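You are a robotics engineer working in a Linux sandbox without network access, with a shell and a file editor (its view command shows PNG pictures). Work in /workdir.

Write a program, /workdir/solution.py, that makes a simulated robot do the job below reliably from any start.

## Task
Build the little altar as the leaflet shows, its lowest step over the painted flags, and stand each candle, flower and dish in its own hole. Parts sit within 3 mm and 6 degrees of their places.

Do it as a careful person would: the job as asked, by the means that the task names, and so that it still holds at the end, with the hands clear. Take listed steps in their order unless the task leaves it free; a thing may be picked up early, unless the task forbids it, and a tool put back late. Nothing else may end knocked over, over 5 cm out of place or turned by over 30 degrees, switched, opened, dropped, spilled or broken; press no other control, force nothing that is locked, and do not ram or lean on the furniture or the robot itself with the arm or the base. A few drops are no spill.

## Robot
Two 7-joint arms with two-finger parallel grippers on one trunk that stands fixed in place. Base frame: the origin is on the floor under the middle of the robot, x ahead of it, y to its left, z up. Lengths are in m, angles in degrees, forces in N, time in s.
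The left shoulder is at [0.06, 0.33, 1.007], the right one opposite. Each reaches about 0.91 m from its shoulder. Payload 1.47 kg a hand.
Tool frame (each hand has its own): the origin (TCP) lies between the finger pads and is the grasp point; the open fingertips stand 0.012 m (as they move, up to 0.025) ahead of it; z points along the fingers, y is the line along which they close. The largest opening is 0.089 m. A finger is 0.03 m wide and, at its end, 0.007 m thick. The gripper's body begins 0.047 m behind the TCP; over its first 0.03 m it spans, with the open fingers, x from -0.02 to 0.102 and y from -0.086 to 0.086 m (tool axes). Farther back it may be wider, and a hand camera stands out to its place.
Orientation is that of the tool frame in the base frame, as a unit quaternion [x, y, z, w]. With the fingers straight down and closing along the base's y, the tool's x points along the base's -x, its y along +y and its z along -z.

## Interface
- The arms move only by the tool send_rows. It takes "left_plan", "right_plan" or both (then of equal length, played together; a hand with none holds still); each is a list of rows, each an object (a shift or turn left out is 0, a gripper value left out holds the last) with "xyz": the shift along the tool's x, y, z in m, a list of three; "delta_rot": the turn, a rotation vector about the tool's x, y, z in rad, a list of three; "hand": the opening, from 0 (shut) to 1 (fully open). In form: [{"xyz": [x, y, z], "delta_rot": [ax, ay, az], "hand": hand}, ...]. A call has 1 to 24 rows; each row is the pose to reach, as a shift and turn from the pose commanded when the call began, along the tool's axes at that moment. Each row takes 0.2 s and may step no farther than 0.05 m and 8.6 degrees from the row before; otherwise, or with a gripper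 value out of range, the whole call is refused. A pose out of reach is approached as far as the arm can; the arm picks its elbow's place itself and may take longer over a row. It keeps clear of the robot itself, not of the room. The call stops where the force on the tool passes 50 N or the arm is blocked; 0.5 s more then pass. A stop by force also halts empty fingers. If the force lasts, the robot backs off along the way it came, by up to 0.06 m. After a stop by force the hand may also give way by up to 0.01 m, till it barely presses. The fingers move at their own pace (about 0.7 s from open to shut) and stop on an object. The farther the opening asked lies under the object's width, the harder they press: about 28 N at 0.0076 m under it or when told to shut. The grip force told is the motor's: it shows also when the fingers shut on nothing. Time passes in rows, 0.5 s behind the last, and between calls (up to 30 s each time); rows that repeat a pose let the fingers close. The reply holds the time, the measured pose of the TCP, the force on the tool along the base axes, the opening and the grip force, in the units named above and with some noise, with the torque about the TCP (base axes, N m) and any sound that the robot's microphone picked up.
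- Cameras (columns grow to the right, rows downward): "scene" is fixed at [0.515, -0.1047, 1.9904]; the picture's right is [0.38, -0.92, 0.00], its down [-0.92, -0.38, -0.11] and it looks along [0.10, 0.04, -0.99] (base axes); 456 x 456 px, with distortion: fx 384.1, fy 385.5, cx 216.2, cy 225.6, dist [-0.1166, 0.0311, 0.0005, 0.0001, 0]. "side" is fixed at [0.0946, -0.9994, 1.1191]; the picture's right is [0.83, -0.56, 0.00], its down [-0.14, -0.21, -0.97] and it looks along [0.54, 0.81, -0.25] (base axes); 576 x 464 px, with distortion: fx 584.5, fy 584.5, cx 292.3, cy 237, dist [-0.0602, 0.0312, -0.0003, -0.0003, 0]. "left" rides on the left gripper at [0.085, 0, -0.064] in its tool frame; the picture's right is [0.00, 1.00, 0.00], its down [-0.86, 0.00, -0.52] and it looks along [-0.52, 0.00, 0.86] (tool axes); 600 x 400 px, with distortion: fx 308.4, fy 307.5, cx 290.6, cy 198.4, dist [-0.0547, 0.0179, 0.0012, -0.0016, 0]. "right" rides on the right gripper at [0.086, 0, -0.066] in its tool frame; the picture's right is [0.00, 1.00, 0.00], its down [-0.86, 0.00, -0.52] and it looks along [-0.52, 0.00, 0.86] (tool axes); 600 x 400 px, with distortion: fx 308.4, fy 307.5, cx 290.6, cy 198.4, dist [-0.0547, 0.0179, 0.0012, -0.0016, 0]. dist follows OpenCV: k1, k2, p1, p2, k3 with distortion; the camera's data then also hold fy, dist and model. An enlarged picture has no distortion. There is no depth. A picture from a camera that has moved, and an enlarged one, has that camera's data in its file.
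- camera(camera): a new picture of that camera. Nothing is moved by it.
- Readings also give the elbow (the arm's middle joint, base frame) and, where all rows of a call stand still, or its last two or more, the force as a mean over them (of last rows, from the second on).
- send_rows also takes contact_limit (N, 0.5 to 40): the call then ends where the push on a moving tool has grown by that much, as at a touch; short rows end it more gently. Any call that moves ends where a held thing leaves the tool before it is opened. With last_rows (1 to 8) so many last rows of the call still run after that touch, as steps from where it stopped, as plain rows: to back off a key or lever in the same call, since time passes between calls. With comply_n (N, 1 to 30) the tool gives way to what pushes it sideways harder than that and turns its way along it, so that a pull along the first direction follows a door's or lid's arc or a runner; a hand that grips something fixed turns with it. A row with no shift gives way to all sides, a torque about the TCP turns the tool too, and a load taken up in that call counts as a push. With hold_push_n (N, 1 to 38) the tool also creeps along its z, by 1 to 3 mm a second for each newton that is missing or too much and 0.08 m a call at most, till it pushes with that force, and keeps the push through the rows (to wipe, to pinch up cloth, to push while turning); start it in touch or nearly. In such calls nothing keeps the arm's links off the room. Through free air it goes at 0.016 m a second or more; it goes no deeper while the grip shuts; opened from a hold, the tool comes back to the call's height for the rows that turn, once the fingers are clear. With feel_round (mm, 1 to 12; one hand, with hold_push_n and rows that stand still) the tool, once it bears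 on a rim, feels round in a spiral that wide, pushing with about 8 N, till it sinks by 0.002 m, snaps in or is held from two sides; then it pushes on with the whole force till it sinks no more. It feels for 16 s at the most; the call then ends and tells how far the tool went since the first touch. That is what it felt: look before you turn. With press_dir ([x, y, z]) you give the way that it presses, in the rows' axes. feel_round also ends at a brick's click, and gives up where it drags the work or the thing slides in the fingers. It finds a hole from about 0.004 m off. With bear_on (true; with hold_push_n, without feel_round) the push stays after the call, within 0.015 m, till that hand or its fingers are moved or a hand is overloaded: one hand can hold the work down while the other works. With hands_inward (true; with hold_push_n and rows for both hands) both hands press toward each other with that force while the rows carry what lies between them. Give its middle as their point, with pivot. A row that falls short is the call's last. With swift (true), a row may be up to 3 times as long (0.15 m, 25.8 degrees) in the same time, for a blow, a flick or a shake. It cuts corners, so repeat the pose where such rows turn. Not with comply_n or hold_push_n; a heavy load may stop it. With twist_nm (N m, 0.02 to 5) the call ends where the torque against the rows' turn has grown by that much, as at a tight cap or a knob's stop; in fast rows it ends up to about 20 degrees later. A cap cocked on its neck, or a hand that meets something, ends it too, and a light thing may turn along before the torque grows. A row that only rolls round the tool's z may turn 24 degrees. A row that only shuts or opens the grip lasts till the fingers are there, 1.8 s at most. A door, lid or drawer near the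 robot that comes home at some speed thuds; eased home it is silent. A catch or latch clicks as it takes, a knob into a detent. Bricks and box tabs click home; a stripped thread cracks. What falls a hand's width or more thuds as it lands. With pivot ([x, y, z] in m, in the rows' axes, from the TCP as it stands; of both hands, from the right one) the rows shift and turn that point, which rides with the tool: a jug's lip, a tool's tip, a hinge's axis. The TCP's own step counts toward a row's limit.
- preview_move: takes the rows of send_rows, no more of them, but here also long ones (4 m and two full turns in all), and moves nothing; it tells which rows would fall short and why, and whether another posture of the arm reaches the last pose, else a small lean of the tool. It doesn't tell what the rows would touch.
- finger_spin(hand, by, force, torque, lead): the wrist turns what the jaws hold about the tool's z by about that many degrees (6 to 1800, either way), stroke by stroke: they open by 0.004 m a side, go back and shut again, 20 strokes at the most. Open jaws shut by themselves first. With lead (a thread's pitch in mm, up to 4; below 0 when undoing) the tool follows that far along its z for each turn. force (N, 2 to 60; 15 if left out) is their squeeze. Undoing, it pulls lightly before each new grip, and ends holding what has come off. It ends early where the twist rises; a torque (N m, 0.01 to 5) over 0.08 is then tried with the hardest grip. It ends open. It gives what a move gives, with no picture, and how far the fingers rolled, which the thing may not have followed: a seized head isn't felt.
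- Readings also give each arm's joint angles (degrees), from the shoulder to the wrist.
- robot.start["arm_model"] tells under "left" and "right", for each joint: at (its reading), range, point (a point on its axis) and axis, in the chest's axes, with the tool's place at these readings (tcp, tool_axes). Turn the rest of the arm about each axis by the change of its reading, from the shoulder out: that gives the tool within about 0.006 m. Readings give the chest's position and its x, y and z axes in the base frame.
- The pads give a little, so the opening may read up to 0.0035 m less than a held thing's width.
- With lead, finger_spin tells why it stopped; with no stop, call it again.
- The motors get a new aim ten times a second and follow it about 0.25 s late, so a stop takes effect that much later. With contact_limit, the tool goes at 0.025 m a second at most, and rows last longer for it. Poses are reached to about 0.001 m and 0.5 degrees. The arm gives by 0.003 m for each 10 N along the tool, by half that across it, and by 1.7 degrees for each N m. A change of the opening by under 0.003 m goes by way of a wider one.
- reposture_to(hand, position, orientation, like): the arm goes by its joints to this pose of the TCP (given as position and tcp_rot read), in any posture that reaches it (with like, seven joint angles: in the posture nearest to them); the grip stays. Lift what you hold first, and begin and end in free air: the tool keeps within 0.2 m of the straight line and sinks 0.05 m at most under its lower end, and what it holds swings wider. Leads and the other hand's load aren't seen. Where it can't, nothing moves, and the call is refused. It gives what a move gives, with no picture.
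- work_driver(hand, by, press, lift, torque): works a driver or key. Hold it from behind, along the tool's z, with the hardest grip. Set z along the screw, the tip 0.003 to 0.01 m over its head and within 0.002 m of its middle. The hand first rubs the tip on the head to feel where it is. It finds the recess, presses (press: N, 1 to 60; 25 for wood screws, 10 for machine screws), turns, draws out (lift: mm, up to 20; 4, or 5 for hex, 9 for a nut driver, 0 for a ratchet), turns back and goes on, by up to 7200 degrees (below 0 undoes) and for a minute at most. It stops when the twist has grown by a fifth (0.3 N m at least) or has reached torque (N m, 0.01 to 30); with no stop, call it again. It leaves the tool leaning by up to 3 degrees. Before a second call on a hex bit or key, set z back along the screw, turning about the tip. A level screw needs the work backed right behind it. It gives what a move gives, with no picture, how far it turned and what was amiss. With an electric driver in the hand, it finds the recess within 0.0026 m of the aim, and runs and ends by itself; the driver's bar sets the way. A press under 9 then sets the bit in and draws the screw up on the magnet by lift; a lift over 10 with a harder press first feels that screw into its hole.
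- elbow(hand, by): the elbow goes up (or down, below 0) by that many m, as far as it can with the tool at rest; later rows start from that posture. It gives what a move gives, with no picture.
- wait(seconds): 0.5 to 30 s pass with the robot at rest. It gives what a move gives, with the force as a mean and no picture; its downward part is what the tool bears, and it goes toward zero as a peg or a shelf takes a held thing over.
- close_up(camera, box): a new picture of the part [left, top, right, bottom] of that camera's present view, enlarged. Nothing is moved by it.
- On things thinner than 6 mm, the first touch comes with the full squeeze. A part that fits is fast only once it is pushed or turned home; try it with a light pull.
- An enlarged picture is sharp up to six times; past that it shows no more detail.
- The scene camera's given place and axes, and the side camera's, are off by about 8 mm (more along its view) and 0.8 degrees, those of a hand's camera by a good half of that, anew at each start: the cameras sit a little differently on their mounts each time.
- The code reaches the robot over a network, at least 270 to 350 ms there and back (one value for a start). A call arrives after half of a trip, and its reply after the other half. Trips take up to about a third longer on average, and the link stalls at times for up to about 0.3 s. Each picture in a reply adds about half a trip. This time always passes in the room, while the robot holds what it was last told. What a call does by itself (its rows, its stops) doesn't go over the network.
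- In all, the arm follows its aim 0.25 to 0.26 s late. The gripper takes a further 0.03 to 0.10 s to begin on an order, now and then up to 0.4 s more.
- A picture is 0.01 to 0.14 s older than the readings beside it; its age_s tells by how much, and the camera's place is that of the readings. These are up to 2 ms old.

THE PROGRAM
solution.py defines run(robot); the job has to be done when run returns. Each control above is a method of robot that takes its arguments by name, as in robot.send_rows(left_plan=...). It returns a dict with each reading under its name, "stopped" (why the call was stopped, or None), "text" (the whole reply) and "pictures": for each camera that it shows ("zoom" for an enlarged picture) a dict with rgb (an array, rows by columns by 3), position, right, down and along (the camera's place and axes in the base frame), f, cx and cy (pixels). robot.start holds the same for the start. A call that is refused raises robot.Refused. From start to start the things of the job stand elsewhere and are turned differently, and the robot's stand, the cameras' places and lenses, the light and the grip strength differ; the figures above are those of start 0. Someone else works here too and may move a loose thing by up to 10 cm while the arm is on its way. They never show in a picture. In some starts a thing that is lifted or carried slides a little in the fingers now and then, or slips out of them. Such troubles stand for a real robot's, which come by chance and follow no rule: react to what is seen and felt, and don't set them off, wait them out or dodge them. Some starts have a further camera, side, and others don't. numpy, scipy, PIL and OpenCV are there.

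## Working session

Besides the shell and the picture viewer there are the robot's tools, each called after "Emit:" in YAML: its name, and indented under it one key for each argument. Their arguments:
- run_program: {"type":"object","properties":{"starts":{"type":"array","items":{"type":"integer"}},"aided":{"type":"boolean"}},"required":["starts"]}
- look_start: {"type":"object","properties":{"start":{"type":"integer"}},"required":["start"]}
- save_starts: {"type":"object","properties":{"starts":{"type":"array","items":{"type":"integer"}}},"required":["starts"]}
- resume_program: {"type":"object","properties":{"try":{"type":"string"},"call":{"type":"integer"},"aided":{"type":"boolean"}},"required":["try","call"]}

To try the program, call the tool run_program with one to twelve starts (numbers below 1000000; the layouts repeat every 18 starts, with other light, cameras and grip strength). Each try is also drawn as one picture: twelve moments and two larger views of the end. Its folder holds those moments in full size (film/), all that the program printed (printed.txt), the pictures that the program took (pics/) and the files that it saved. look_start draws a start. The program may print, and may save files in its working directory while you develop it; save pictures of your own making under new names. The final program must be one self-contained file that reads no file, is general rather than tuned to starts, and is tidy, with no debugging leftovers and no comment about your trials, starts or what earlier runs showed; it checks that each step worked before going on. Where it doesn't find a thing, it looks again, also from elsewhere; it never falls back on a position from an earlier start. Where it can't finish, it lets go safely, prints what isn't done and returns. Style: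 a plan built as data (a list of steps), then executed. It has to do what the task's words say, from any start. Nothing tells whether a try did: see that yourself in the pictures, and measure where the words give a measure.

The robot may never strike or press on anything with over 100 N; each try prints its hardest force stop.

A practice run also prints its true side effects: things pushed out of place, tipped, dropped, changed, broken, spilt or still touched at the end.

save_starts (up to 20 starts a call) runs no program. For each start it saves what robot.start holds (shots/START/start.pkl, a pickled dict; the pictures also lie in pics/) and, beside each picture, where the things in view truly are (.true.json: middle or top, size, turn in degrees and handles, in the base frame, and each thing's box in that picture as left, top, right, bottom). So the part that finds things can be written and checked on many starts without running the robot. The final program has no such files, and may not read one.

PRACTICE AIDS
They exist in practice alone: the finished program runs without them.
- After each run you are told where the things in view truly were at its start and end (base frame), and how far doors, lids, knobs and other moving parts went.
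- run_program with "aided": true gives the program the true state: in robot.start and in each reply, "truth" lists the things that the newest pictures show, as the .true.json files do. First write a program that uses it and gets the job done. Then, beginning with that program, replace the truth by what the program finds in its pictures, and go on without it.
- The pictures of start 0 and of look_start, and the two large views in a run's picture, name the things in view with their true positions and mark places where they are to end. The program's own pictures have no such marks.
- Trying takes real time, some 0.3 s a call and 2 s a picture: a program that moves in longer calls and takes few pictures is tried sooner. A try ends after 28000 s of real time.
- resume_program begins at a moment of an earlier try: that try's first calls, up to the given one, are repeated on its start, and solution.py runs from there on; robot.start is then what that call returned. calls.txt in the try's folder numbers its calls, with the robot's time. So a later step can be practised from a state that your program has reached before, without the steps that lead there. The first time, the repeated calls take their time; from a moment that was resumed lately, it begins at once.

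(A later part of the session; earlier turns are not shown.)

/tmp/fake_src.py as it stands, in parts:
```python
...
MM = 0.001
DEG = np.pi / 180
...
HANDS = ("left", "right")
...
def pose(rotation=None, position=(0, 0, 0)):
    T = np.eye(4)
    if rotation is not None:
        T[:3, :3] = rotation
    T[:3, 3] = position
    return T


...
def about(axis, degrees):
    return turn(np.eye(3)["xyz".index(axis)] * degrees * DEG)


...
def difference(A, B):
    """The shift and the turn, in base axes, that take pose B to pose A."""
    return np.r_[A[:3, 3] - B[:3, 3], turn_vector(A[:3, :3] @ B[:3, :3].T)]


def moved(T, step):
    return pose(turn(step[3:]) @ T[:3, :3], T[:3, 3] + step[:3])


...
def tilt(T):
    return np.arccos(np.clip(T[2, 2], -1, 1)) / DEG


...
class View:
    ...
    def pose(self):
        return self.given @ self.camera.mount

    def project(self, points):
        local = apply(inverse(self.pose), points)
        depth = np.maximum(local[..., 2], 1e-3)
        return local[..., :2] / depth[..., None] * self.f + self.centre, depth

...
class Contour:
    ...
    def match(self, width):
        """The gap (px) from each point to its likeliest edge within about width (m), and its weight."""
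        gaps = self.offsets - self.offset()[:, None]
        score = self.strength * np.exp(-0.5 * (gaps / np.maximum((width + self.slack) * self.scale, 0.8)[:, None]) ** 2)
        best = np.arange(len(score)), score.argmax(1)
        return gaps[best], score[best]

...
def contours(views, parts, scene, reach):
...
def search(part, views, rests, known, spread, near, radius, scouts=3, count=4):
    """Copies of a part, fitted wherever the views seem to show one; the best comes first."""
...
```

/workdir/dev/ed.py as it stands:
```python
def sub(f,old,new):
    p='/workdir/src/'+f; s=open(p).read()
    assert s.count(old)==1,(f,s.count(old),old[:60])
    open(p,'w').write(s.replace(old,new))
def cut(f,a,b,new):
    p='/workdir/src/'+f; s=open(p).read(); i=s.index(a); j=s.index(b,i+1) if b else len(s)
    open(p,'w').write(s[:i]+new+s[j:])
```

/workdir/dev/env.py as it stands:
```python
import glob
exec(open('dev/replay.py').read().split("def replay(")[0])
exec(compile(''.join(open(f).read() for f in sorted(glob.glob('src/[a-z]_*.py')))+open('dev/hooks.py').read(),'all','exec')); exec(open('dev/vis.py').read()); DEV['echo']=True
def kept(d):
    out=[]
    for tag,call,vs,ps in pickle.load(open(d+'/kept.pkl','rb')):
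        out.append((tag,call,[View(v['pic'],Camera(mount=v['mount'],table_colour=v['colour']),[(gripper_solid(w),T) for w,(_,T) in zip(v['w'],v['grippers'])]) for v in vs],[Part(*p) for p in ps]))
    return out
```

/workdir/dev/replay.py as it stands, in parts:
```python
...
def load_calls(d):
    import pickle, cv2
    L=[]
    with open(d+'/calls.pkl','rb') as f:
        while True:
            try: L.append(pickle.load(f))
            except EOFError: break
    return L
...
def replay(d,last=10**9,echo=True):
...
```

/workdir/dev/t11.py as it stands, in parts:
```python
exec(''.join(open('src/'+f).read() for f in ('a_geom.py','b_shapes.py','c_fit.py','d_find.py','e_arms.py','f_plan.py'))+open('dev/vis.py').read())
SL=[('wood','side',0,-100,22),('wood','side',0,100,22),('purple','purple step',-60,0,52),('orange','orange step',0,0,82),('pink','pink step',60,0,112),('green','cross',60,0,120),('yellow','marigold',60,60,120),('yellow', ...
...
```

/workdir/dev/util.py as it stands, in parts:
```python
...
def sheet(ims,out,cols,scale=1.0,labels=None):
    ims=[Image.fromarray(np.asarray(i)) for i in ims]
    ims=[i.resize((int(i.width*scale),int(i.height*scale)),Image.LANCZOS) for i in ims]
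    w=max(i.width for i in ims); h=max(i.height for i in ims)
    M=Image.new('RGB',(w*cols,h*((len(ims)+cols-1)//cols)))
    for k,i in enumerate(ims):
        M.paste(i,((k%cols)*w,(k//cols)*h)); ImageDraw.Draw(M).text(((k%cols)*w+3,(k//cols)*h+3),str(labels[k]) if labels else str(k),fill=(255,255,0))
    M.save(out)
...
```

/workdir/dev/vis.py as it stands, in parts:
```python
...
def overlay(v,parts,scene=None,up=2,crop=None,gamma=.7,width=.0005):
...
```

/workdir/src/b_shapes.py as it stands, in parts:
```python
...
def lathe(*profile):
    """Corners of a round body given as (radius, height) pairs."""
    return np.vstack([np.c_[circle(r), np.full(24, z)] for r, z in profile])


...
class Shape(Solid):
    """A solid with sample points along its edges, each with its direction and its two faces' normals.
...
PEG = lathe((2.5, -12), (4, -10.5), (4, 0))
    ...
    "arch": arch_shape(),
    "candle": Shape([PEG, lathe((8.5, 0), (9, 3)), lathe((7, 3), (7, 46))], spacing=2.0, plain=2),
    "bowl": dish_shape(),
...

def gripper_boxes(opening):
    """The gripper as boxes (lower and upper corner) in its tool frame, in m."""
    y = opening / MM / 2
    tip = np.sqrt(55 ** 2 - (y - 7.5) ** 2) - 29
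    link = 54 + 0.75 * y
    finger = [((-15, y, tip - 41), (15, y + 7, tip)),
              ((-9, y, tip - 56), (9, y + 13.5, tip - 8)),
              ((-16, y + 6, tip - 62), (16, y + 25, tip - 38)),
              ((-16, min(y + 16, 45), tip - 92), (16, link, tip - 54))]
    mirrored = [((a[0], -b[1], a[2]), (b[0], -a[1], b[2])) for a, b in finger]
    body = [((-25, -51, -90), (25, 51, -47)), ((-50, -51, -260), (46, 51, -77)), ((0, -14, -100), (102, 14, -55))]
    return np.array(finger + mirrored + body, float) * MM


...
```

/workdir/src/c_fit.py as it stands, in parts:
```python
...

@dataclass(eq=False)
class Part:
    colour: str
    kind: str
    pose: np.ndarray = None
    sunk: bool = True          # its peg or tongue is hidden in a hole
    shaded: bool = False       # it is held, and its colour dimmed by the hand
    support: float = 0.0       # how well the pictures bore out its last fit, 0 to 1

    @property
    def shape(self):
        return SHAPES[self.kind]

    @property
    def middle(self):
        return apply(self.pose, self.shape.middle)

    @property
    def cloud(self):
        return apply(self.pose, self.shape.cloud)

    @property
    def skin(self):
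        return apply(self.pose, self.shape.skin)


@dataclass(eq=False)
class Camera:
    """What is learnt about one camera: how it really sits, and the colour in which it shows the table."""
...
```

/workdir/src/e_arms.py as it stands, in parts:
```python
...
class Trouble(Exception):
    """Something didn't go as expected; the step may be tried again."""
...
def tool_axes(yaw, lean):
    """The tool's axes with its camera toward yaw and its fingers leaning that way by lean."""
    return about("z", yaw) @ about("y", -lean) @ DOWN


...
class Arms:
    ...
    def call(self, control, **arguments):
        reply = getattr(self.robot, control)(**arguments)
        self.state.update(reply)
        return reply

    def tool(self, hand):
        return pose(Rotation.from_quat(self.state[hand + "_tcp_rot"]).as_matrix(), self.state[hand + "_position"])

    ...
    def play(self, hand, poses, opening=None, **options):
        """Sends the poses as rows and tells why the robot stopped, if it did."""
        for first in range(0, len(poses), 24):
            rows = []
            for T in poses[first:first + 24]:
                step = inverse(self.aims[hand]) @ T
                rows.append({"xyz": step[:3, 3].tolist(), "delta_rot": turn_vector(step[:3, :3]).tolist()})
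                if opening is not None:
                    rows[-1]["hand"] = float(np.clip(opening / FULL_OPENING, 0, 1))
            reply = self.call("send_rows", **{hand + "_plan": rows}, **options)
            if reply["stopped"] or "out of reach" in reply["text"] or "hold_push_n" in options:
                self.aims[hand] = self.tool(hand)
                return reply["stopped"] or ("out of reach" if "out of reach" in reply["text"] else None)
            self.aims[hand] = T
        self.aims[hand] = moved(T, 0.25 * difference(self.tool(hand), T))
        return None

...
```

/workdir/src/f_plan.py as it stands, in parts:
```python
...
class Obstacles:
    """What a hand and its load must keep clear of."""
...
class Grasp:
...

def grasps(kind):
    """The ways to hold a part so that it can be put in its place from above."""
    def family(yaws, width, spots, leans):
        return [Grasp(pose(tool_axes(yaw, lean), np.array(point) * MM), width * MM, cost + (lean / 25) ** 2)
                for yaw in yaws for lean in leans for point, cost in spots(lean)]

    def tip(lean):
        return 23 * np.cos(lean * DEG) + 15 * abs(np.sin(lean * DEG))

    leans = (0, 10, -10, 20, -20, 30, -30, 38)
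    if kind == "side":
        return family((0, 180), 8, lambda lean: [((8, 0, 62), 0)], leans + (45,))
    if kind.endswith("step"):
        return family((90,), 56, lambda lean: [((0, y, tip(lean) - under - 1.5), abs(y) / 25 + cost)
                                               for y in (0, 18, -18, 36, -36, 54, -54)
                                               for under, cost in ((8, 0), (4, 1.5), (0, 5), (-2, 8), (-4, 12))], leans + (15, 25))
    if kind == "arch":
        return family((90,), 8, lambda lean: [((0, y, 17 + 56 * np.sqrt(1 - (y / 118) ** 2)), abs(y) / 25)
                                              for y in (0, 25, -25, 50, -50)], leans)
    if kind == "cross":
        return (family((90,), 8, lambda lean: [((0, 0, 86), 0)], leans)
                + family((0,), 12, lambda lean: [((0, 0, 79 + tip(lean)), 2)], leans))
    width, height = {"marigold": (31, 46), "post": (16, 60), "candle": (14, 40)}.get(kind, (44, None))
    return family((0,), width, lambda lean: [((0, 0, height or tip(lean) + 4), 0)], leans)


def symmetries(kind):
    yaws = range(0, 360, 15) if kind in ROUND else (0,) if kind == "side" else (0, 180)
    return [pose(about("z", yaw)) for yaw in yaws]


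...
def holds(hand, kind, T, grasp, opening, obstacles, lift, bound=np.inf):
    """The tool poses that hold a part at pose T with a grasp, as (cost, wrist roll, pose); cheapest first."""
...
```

```bash
cd /workdir; export OMP_NUM_THREADS=1; cat > /tmp/a.py <<'E'
exec(open('dev/env.py').read())
K=kept('runs/011_start9')
ims=[]
for tag,call,vs,ps in K:
    if call==382: ims+=[cv2.resize(vs[0].rgb[120:400,200:420].astype(np.uint8),None,fx=2,fy=2,interpolation=cv2.INTER_CUBIC),cv2.resize(vs[1].rgb[20:320,190:440].astype(np.uint8),None,fx=2,fy=2,interpolation=cv2.INTER_CUBIC)]
K=kept('runs/011_start6')
for tag,call,vs,ps in K:
    if call in(356,): 
        p=[q for q in ps if not q.sunk][0]
        for v in vs:
            u=v.project(p.pose[:3,3][None])[0][0]; ims.append(overlay(v,[p],ps,up=5,crop=(u[0]-50,u[1]-50,u[0]+50,u[1]+70)))
sheet(ims,'v/a.png',4)
import collections
D=collections.defaultdict(list)
for s in (1,2,3,6,8,10):
    for tag,call,vs,ps in kept('runs/011_start%d'%s):
        p=ps[-1]
        if tag=='misfit' and p.kind=='candle' and p.colour=='blue':
            for c in contours(vs,[p],ps,.003):
                g,sc=c.match(1*MM)
                for l,gg,ss,k,o,n in zip(c.local,g,sc,c.scale,c.outline,c.normals):
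                    if ss>.1 and o: D[(round(np.hypot(*l[:2])/MM*2)/2,round(l[2]/MM/3)*3)].append(gg/k/MM)
for k in sorted(D): print(k,len(D[k]),np.percentile(D[k],[25,50,75]).round(2))
E
python3 /tmp/a.py
```

```text
(7.0, 3) 40 [-0.05 -0.02  0.03]
(7.0, 6) 40 [-0.06 -0.02  0.03]
(7.0, 9) 80 [-0.04  0.01  0.05]
(7.0, 12) 40 [-0.01  0.07  0.12]
(7.0, 15) 80 [-0.02  0.06  0.11]
(7.0, 18) 40 [-0.05  0.05  0.09]
(7.0, 21) 82 [-0.06  0.01  0.08]
(7.0, 24) 45 [-0.08  0.02  0.07]
(7.0, 27) 48 [-0.1  -0.01  0.06]
(7.0, 30) 96 [-0.07  0.01  0.05]
(7.0, 33) 48 [-0.06  0.01  0.06]
(7.0, 36) 96 [-0.06  0.03  0.07]
(7.0, 39) 48 [-0.06  0.02  0.06]
(7.0, 42) 96 [-0.08 -0.01  0.04]
(7.0, 45) 334 [-0.19 -0.08  0.01]
(8.5, 0) 161 [-0.48  0.02  0.33]
(9.0, 3) 166 [0.4  0.55 0.66]
```

View /workdir/v/a.png

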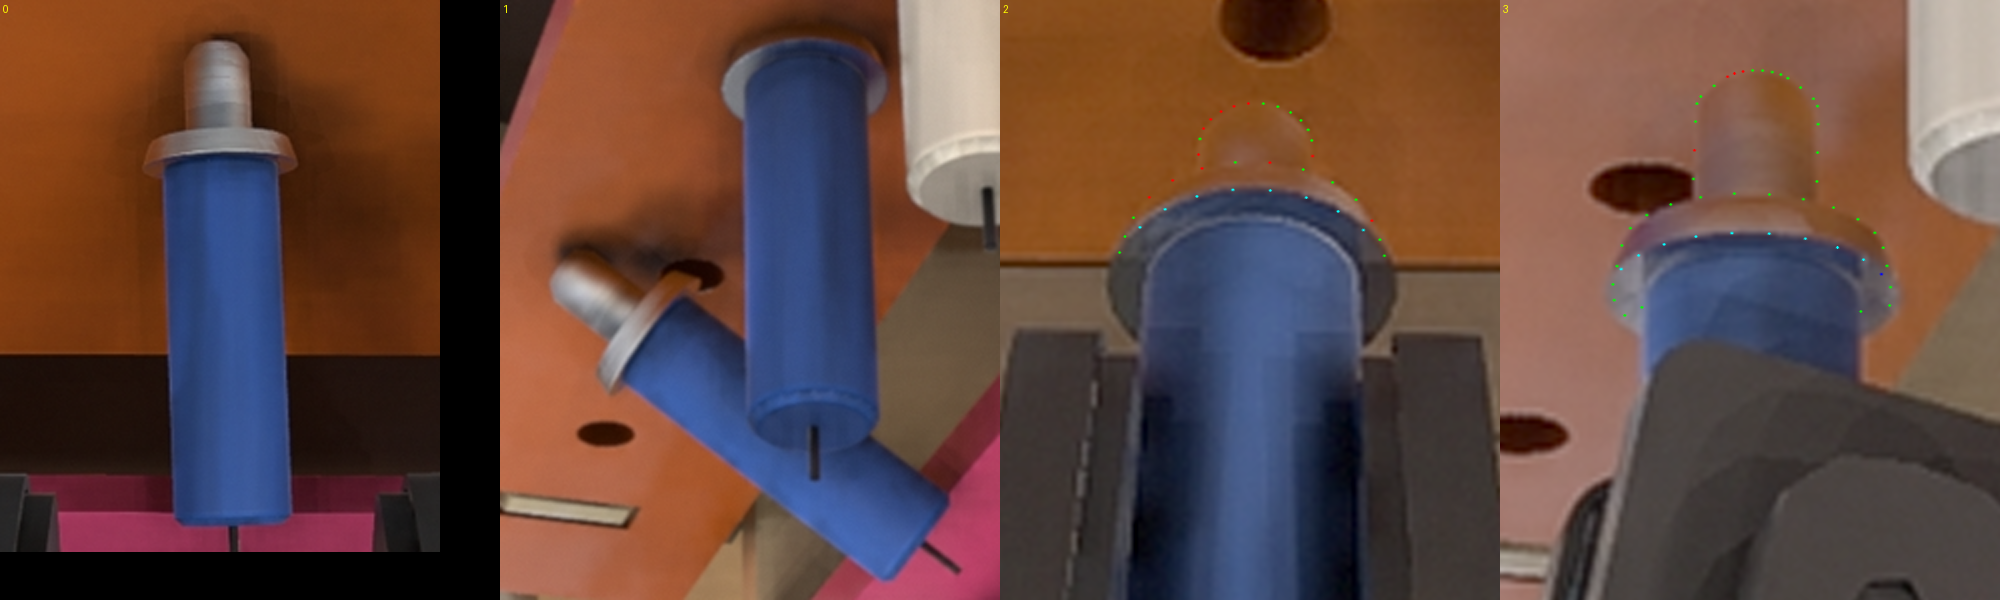

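```bash
cd /workdir; python3 - <<'E'
import re,glob
for f in sorted(glob.glob('runs/011_start*/log.txt')):
    blocks=open(f).read().split('== ')[1:]
    for b in blocks:
        if b.count('lower')>1 and b.startswith('mount') and ('side' in b[:20] or 'bowl' in b[:20] or 'pot' in b[:20] or 'white' in b[:20]):
            print(f.split('/')[1],b.split('\n')[0])
            for l in b.split('\n'):
                if re.search('gauge|lower|feel|misfit',l): print('    ',re.sub(r'stopped in row (\d+).*',r'row \1',l.split('] ',1)[1])[:110])
E
python3 - <<'E'
exec(open('/workdir/dev/replay.py').read().split("class Done")[0])
for s,i in ((10,482),(13,369),(13,362)):
    L=load_calls('/workdir/runs/011_start%d'%s); print([l for l in L[i][2]['text'].split('\n') if not re.match('left_|right_|chest|clock',l)] if (re:=__import__('re')) else 0)
E
```

```text
011_start1 mount wood side at (0, -100, 22)
     gauge 0.88 (-1.1 -0.0 -0.2|0.0 0.3 -0.0) 0.65 (-1.0 0.9 0.2|-0.0 -0.0 0.2)
     lower (0.2 0.1 15.9|-0.1 0.1 0.1) [-0.2, 0.5, 0.2] row 6
     lower (0.5 0.1 0.4|0.1 -0.2 -0.0) [-2.8, -2.4, 3.7] None
     misfit 0.88 (0.2 0.0 0.5|0.1 0.0 -0.2)
011_start10 mount red pot at (-60, 0, 60)
     gauge 0.86 (-1.3 -0.1 0.6|0.4 -1.7 -0.2) 0.87 (0.2 -0.3 0.2|0.0 -0.0 -0.1)
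     lower (0.5 1.0 6.5|0.2 -0.1 -0.5) [0.0, -0.3, 1.3] row 6
     gauge 0.88 (-0.1 0.0 0.0|0.6 0.4 -0.2) 0.86 (0.1 -0.2 0.0|-0.0 -0.0 -0.1)
     lower (-0.8 -0.5 0.7|-0.1 -0.3 0.4) [0.3, 0.4, 0.4] row 9
     misfit 0.5 (-0.2 -0.5 -0.1|-0.0 0.4 -0.0)
011_start10 mount cream bowl at (-60, -68, 60)
     gauge 0.92 (-0.7 -0.0 0.2|-0.1 -0.0 -0.2) 0.94 (0.5 -0.5 0.1|0.0 0.0 -0.2)
     lower (1.2 -0.1 6.0|0.1 -0.3 -0.1) [0.5, 0.2, 0.1] row 7
     gauge 0.93 (0.5 -0.1 0.1|-0.1 -0.2 -0.3) 0.93 (0.2 -0.1 0.1|0.0 0.0 -0.0)
     lower (-1.4 -0.8 5.9|0.0 0.2 0.5) [-0.1, -0.6, 0.1] row 5
     feel (-2.2 -1.4 0.2|-0.2 -0.6 0.2) chest axes: [[1.0, 0.0, 0.0], [0.0, 1.0, 0.0], [0.0, 0.0, 1.0]]
     misfit 0.47 (-0.9 -1.0 -0.2|-1.1 0.3 -0.0)
011_start13 mount white candle at (0, -72, 90)
     gauge 0.69 (-1.2 0.0 0.8|-0.0 -0.8 0.0) 0.73 (0.1 -0.6 -0.2|0.0 -0.0 -0.0)
     lower (1.0 1.1 10.4|0.2 -0.1 -0.1) [-0.6, -2.0, 0.0] row 7
     gauge 0.61 (-0.0 0.0 0.1|-0.0 -0.0 0.0) 0.78 (0.4 0.1 0.1|-0.0 -0.0 0.2)
     lower (0.7 -0.5 0.1|-0.1 0.0 0.0) [-1.3, 0.3, 0.6] row 12
     misfit 0.8 (0.4 -0.1 -0.2|-0.1 -0.3 -0.0)
011_start13 mount cream bowl at (-60, 68, 60)
     gauge 0.9 (-0.2 0.4 -1.6|0.5 0.2 -0.0) 0.92 (0.5 -0.5 -0.0|-0.0 0.0 0.0)
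     lower (1.3 0.8 5.8|0.0 -0.2 0.0) [0.4, 0.0, 0.4] row 7
     gauge 0.92 (0.4 0.3 0.3|0.0 -0.1 0.3) 0.9 (0.3 0.2 0.2|-0.0 -0.0 0.0)
     lower (0.2 0.1 -0.0|0.2 0.1 0.2) [0.2, 0.2, 0.0] row 9
     misfit 0.5 (-0.5 0.1 -0.4|0.8 1.1 0.0)
011_start2 mount wood side at (0, 100, 22)
     gauge 0.83 (0.1 -0.0 1.3|0.0 -0.2 0.0) 0.81 (-0.1 -1.0 -0.2|-0.0 0.0 0.0)
     lower (-0.1 0.3 15.6|0.1 -0.3 -0.0) [0.4, 0.5, -0.2] row 6
     lower (0.3 0.9 0.3|-0.3 -0.1 0.0) [-3.3, -0.4, 3.8] None
     misfit 0.82 (0.2 -0.0 0.6|-0.1 -0.1 -0.1)
011_start6 mount cream bowl at (-60, -68, 60)
     gauge 0.86 (0.6 -0.3 -0.5|1.0 -1.8 0.0) 0.95 (0.2 -0.8 -0.4|-0.0 0.0 -0.2)
     lower (-0.5 -0.6 5.5|0.1 -0.1 0.1) [-0.8, -0.6, 0.5] row 6
     gauge 0.87 (0.1 -0.1 -0.4|0.8 -0.1 0.0) 0.92 (0.2 -0.2 -0.2|-0.0 0.0 0.0)
     lower (1.0 0.6 0.2|0.2 0.0 0.1) [0.2, 0.4, 1.1] row 9
     misfit 0.5 (0.2 -0.9 -0.2|-1.6 0.3 -0.0)
011_start7 mount wood side at (0, 100, 22)
     gauge 0.9 (-0.1 0.0 0.8|0.0 0.0 0.0) 0.88 (-0.3 -0.3 0.2|-0.0 -0.0 -0.0)
     lower (0.2 0.6 15.8|0.1 -0.0 0.0) [0.2, 0.4, -0.6] row 7
     lower (0.3 -0.0 0.7|0.2 -0.3 -0.1) [-1.7, -1.5, 3.9] None
     misfit 0.79 (0.4 -0.1 0.5|0.1 -0.0 -0.0)
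["left joints allow a turn about the tool's z of: [250.0, -150.0]", 'the left tool went since the first touch: [-0.0017, -0.0007, 0.0]']
["right joints allow a turn about the tool's z of: [340.0, -40.0]", 'the right tool went since the first touch: [0.0014, 0.0011, -0.0059]', 'stopped in row 4 (right hand): it sank and bears again, or is held from two sides; the commanded pose is now the measured one']
["right joints allow a turn about the tool's z of: [340.0, -40.0]", 'the right tool went since the first touch: [0.0011, -0.0017, 0.0]']
```

```bash
cd /workdir; cp -r src src_011; cat > /tmp/e.py <<'E'
exec(open('/workdir/dev/ed.py').read())
# shapes
sub('b_shapes.py','''Shape([PEG, lathe((8.5, 0), (9, 3)), lathe((7, 3), (7, 46))], spacing=2.0, plain=2)''',
 '''Shape([PEG, lathe((8.5, 0), (9.5, 2.8)), lathe((7, 3.25), (7, 45.8))], spacing=2.0, plain=2)''')
sub('b_shapes.py','''def gripper_boxes(opening):
    """The gripper as boxes (lower and upper corner) in its tool frame, in m."""
    y = opening / MM / 2
    tip = np.sqrt(55 ** 2 - (y - 7.5) ** 2) - 29
    link = 54 + 0.75 * y
''','''def fingertip(opening):
    """How far the fingertips stand ahead of the TCP at an opening, both in mm."""
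    return np.sqrt(55 ** 2 - (opening / 2 - 7.5) ** 2) - 29


def gripper_boxes(opening):
    """The gripper as boxes (lower and upper corner) in its tool frame, in m."""
    y, tip = opening / MM / 2, fingertip(opening / MM)
    link = 54 + 0.75 * y
''')
# fit
open('/workdir/src/c_fit.py','a').write('''

def evidence(found):
    """The length (mm) of model edge that lies on fitting edges, less that which doesn't."""
    total = 0.0
    for c in found:
        hit = np.minimum(c.match(0.5 * MM)[1] / 0.4, 1)
        total += c.length @ np.where(c.outline, hit - np.where(c.painted, 0.55, 0.3), 0.5 * hit - 0.15)
    return total / MM
''')
# arms
sub('e_arms.py','''        reply = getattr(self.robot, control)(**arguments)
''','''        try:
            reply = getattr(self.robot, control)(**arguments)
        except self.robot.Refused as refusal:
            raise Trouble(f"{control} was refused: {refusal}") from refusal
''')
sub('e_arms.py','''        self.aims[hand] = moved(T, 0.25 * difference(self.tool(hand), T))
''','''        error = difference(self.tool(hand), T)
        self.aims[hand] = moved(T, error * (0.25 if np.linalg.norm(error[:2]) < 1.8 * MM else 0.8))
''')
# grasps
cut('f_plan.py','def grasps(kind):','def symmetries(kind):','''def upright_grasps(kind):
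    """The ways to take a standing part from above: (yaw, width, lean, the TCP in the part's frame, cost)."""
    def tip(lean):
        return 23 * np.cos(lean * DEG) + 15 * abs(np.sin(lean * DEG))

    for lean in (0, 10, -10, 20, -20, 30, -30, 38) + {"side": (45,)}.get(kind, (15, 25) * ("step" in kind)):
        if kind == "side":
            yield from ((yaw, 8, lean, (8, 0, 62), 0) for yaw in (0, 180))
        elif "step" in kind:
            for y, (under, cost) in itertools.product(range(-54, 55, 18), ((8, 0), (4, 1.5), (0, 5), (-2, 8), (-4, 12))):
                yield 90, 56, lean, (0, y, tip(lean) - under - 1.5), abs(y) / 25 + cost
        elif kind == "arch":
            for y in range(-50, 51, 25):
                yield 90, 8, lean, (0, y, 17 + 56 * np.sqrt(1 - (y / 118) ** 2)), abs(y) / 25
        elif kind == "cross":
            yield 90, 8, lean, (0, 0, 86), 0
            yield 0, 12, lean, (0, 0, 79 + tip(lean)), 2
        else:
            width, height = {"marigold": (31, 46), "post": (16, 60), "candle": (14, 51)}.get(kind, (44, tip(lean) + 4))
            yield 0, width, lean, (0, 0, height), 0


# Where a fallen part is taken: the tool's yaws, the width, spots in its middle plane and their height as it lies.
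FALLEN_GRIPS = {"side": ((90, -90), 60, [(60, 0, 75)], 4), "arch": ((0,), 18, [(0, -118, 9), (0, 118, 9)], 8.5),
                "cross": ((0,), 12, [(0, 0, 42)], 7.5), "marigold": ((0,), 30, [(0, 0, 32)], 14),
                "post": ((0,), 16, [(0, 0, 45)], 8), "candle": ((0,), 14, [(0, 0, 31)], 7.8)}


def fallen_grasps(kind):
    """The same for a part that lies: aslant, to stand it up, or from straight above, to lay it elsewhere."""
    yaws, width, spots, height = FALLEN_GRIPS[kind]
    for yaw, lean, spot in itertools.product(yaws, (-36, -45, -54, -65, -78, -90), spots):
        sine, cosine = -np.sin(lean * DEG), np.cos(lean * DEG)
        back = fingertip(width + 3) * sine + 15 * cosine + 1.5 - height
        yield yaw, width, lean, spot + about("z", yaw) @ [back, 0, 11 * cosine], -(lean / 25) ** 2


def grasps(part):
    fallen = tilt(part.pose) > 40 and part.kind in FALLEN_GRIPS
    found = [Grasp(pose(tool_axes(yaw, lean), np.array(point) * MM), width * MM, cost + (lean / 25) ** 2)
             for yaw, width, lean, point, cost in (fallen_grasps if fallen else upright_grasps)(part.kind)]
    return sorted(found, key=lambda grasp: grasp.cost)


''')
cut('f_plan.py','@dataclass\nclass Transfer:',None,'''@dataclass
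class Transfer:
    """How one hand brings a part from its origin to another place."""
    cost: float
    hand: str
    part: Part
    origin: np.ndarray
    grasp: Grasp
    pick: np.ndarray
    place: np.ndarray
    in_hand: np.ndarray = None     # the part's pose in the tool frame, once it is held


def plan_transfer(part, target, obstacles):
    """The easiest way to take a part from where it is to target with one grasp, or None."""
    best, bound = None, np.inf
    for grasp, hand in itertools.product(grasps(part), HANDS):
        if grasp.cost > bound:
            break
        picks = holds(hand, part.kind, part.pose, grasp, grasp.wide, obstacles, 0.04, bound - grasp.cost)
        places = picks and holds(hand, part.kind, target, grasp, grasp.loose, obstacles, 0.025,
                                 bound - grasp.cost - picks[0][0])
        for (first, roll, pick), (second, new_roll, place) in itertools.product(picks, places):
            cost = grasp.cost + first + second + abs(new_roll - roll) / 120
            if cost < bound:
                best, bound = Transfer(cost, hand, part, part.pose, grasp, pick, place), cost
    return best
''')
E
python3 /tmp/e.py; cat > /tmp/a.py <<'E'
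exec(open('dev/env.py').read())
# feasibility of standing up fallen parts
K=kept('runs/011_start6')
class Tb: height=.74; fixtures=np.array([[0,0,0.]])
mis=[(ps) for tag,call,vs,ps in K if tag=='misfit']
LEAN={'candle':about('y',93),'post':about('y',90),'marigold':about('y',79),'cross':about('y',94),'arch':about('y',94),'side':about('x',90)}
for ps in mis:
    p=ps[-1]
    if p.kind not in LEAN: continue
    others=[q for q in ps[:-1] if q.pose[1,3]>-.22 and q.pose[1,3]<.1]; ob=Obstacles(Tb,others)
    print(p.kind,p.pose[:3,3].round(3))
    for xy in ((.6,-.45),(.6,.3),(.72,.3)):
        row=''; t=time.time()
        for yaw in range(-180,180,30):
            R=about('z',yaw)@LEAN[p.kind]; T=pose(R,(0,0,.74-(p.shape.corners@R[2]).min())); T[:2,3]=np.array(xy)-(R@p.shape.middle)[:2]
            pl=plan_transfer(replace(p,pose=T,sunk=False),p.pose,ob)
            row+='   -  ' if pl is None else '%5.1f%s'%(pl.cost,pl.hand[0])
        print('  ',xy,row,'%.0fs'%(time.time()-t),flush=True)
E
OMP_NUM_THREADS=1 python3 /tmp/a.py
```

```text
side [ 0.82 -0.16  0.76]
   (0.6, -0.45)    -     -     -     -     -     -     -     -     -     -     -     -   0s
   (0.6, 0.3)    -     -     -     -     -     -     -     -     -     -     -     -   0s
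   (0.72, 0.3)    -     -     -     -     -     -     -     -     -     -     -     -   0s
side [0.63 0.04 0.76]
   (0.6, -0.45)    -     -     -     -     -     -     -     -     -     -     -     -   0s
   (0.6, 0.3)   5.2l  6.6l   -     -     -    4.3l  3.4l  5.4l   -     -     -    4.5l 0s
   (0.72, 0.3)   4.8l  5.6l  9.5l   -    5.0l  3.6l   -     -     -     -     -     -   0s
cross [ 0.69 -0.06  0.86]
   (0.6, -0.45)    -     -    6.9r  6.0r  8.1r   -     -     -    7.3r  8.1r   -     -   0s
   (0.6, 0.3)    -   10.2r  7.3l  6.1l  5.7l   -     -     -    4.2l  4.7l   -     -   0s
   (0.72, 0.3)    -     -    6.6l  6.8l   -     -     -     -     -    4.2l  5.4l   -   0s
marigold [ 0.69 -0.    0.86]
   (0.6, -0.45)    -    5.4r  4.1r  3.4r  4.1r   -     -    5.4r  4.7r  5.2r  6.0r   -   4s
   (0.6, 0.3)    -    4.4r  3.7l  3.4l  3.1l   -     -    5.0l  4.6l  4.8l  5.1l  8.2l 4s
   (0.72, 0.3)    -    3.9l  3.2l  3.2l   -     -     -     -     -    4.4l  4.3l  5.5l 2s
marigold [ 0.68 -0.12  0.86]
   (0.6, -0.45)    -    5.6r  4.3r  4.3r  4.5r   -     -    3.4r  3.1r  3.2r  4.0r   -   3s
   (0.6, 0.3)    -    2.8r  3.6r  5.4r  8.6l   -     -    7.8l  6.9l  7.3l  8.1l 11.3l 4s
   (0.72, 0.3)    -    9.4l  8.7l  8.8l   -     -     -     -     -    6.8l  7.3l  8.8l 3s
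post [0.69 0.06 0.86]
   (0.6, -0.45)    -    6.0r  4.1r  3.2r  3.7r   -     -    4.9r  4.6r  5.2r  6.6r   -   3s
   (0.6, 0.3)    -    4.3r  4.1r  3.6l  3.3l   -     -    5.0l  3.3l  3.9l  5.6l   -   3s
   (0.72, 0.3)    -    5.8l  3.8l  3.4l   -     -     -     -     -    3.8l  4.7l  7.8l 2s
post [ 0.68 -0.18  0.86]
   (0.6, -0.45)    -    6.6r  4.6r  3.6r  4.3r   -     -    3.3r  3.0r  3.6r  5.0r   -   3s
   (0.6, 0.3)    -    3.0r  4.0r  5.3l  5.4l   -     -    4.2l  2.9l  3.5l  5.1l   -   3s
   (0.72, 0.3)    -    7.6l  5.5l  5.2l   -     -     -     -     -    3.3l  4.2l  7.0l 2s
arch [ 0.69 -0.06  0.93]
   (0.6, -0.45)    -    7.7r  6.2r  8.2r  8.7r   -     -     -    7.8r  9.0r 11.2r   -   0s
   (0.6, 0.3)   7.9r  9.0r 13.1l  7.8l  7.2l   -     -     -    7.8l  5.4l  6.3l  8.6r 1s
   (0.72, 0.3)    -     -    8.7l  7.5l  9.2l   -     -     -    7.5l  8.2l  7.1l  6.5l 0s
candle [0.63 0.01 0.83]
   (0.6, -0.45)    -     -    5.2r  4.7r  4.9r   -     -    6.9r  5.6r  6.1r  7.5r   -   3s
   (0.6, 0.3)    -    5.7r  6.1l  5.3l  5.1l   -     -    5.8l  4.2l  4.4l  5.5l   -   4s
   (0.72, 0.3)    -    7.8l  5.4l  6.2l   -     -     -     -     -    4.0l  4.6l  7.8l 3s
candle [ 0.63 -0.04  0.83]
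   (0.6, -0.45)    -     -    6.5r  5.7r  9.3r   -     -   11.2r  6.6r  7.3r 11.8r   -   3s
   (0.6, 0.3)    -    9.0r  6.5l  5.6l  5.4l   -     -    6.1l  4.4l  4.7l  5.8l   -   4s
   (0.72, 0.3)    -    8.1l  5.7l  6.5l   -     -     -     -     -    4.2l  4.9l  8.0l 3s
candle [ 0.63 -0.08  0.83]
   (0.6, -0.45)    -     -    6.6r  5.7r  8.6r   -     -   10.4r  6.3r  7.0r 11.1r   -   3s
   (0.6, 0.3)    -    8.7r  6.8l  5.9l  5.7l   -     -    6.4l  4.5l  5.0l  6.0l   -   4s
   (0.72, 0.3)    -    8.4l  6.0l  6.7l   -     -     -     -     -    4.5l  5.1l  8.3l 3s
candle [ 0.62 -0.13  0.83]
   (0.6, -0.45)    -     -    8.5r  7.7r   -     -     -     -    6.6r  7.3r   -     -   3s
   (0.6, 0.3)    -    9.0r  7.0l  6.1l  5.9l   -     -    6.5l  4.4l  4.9l  6.1l   -   4s
   (0.72, 0.3)    -    8.6l  6.2l  6.8l   -     -     -     -     -    4.4l  5.2l  8.4l 3s
```

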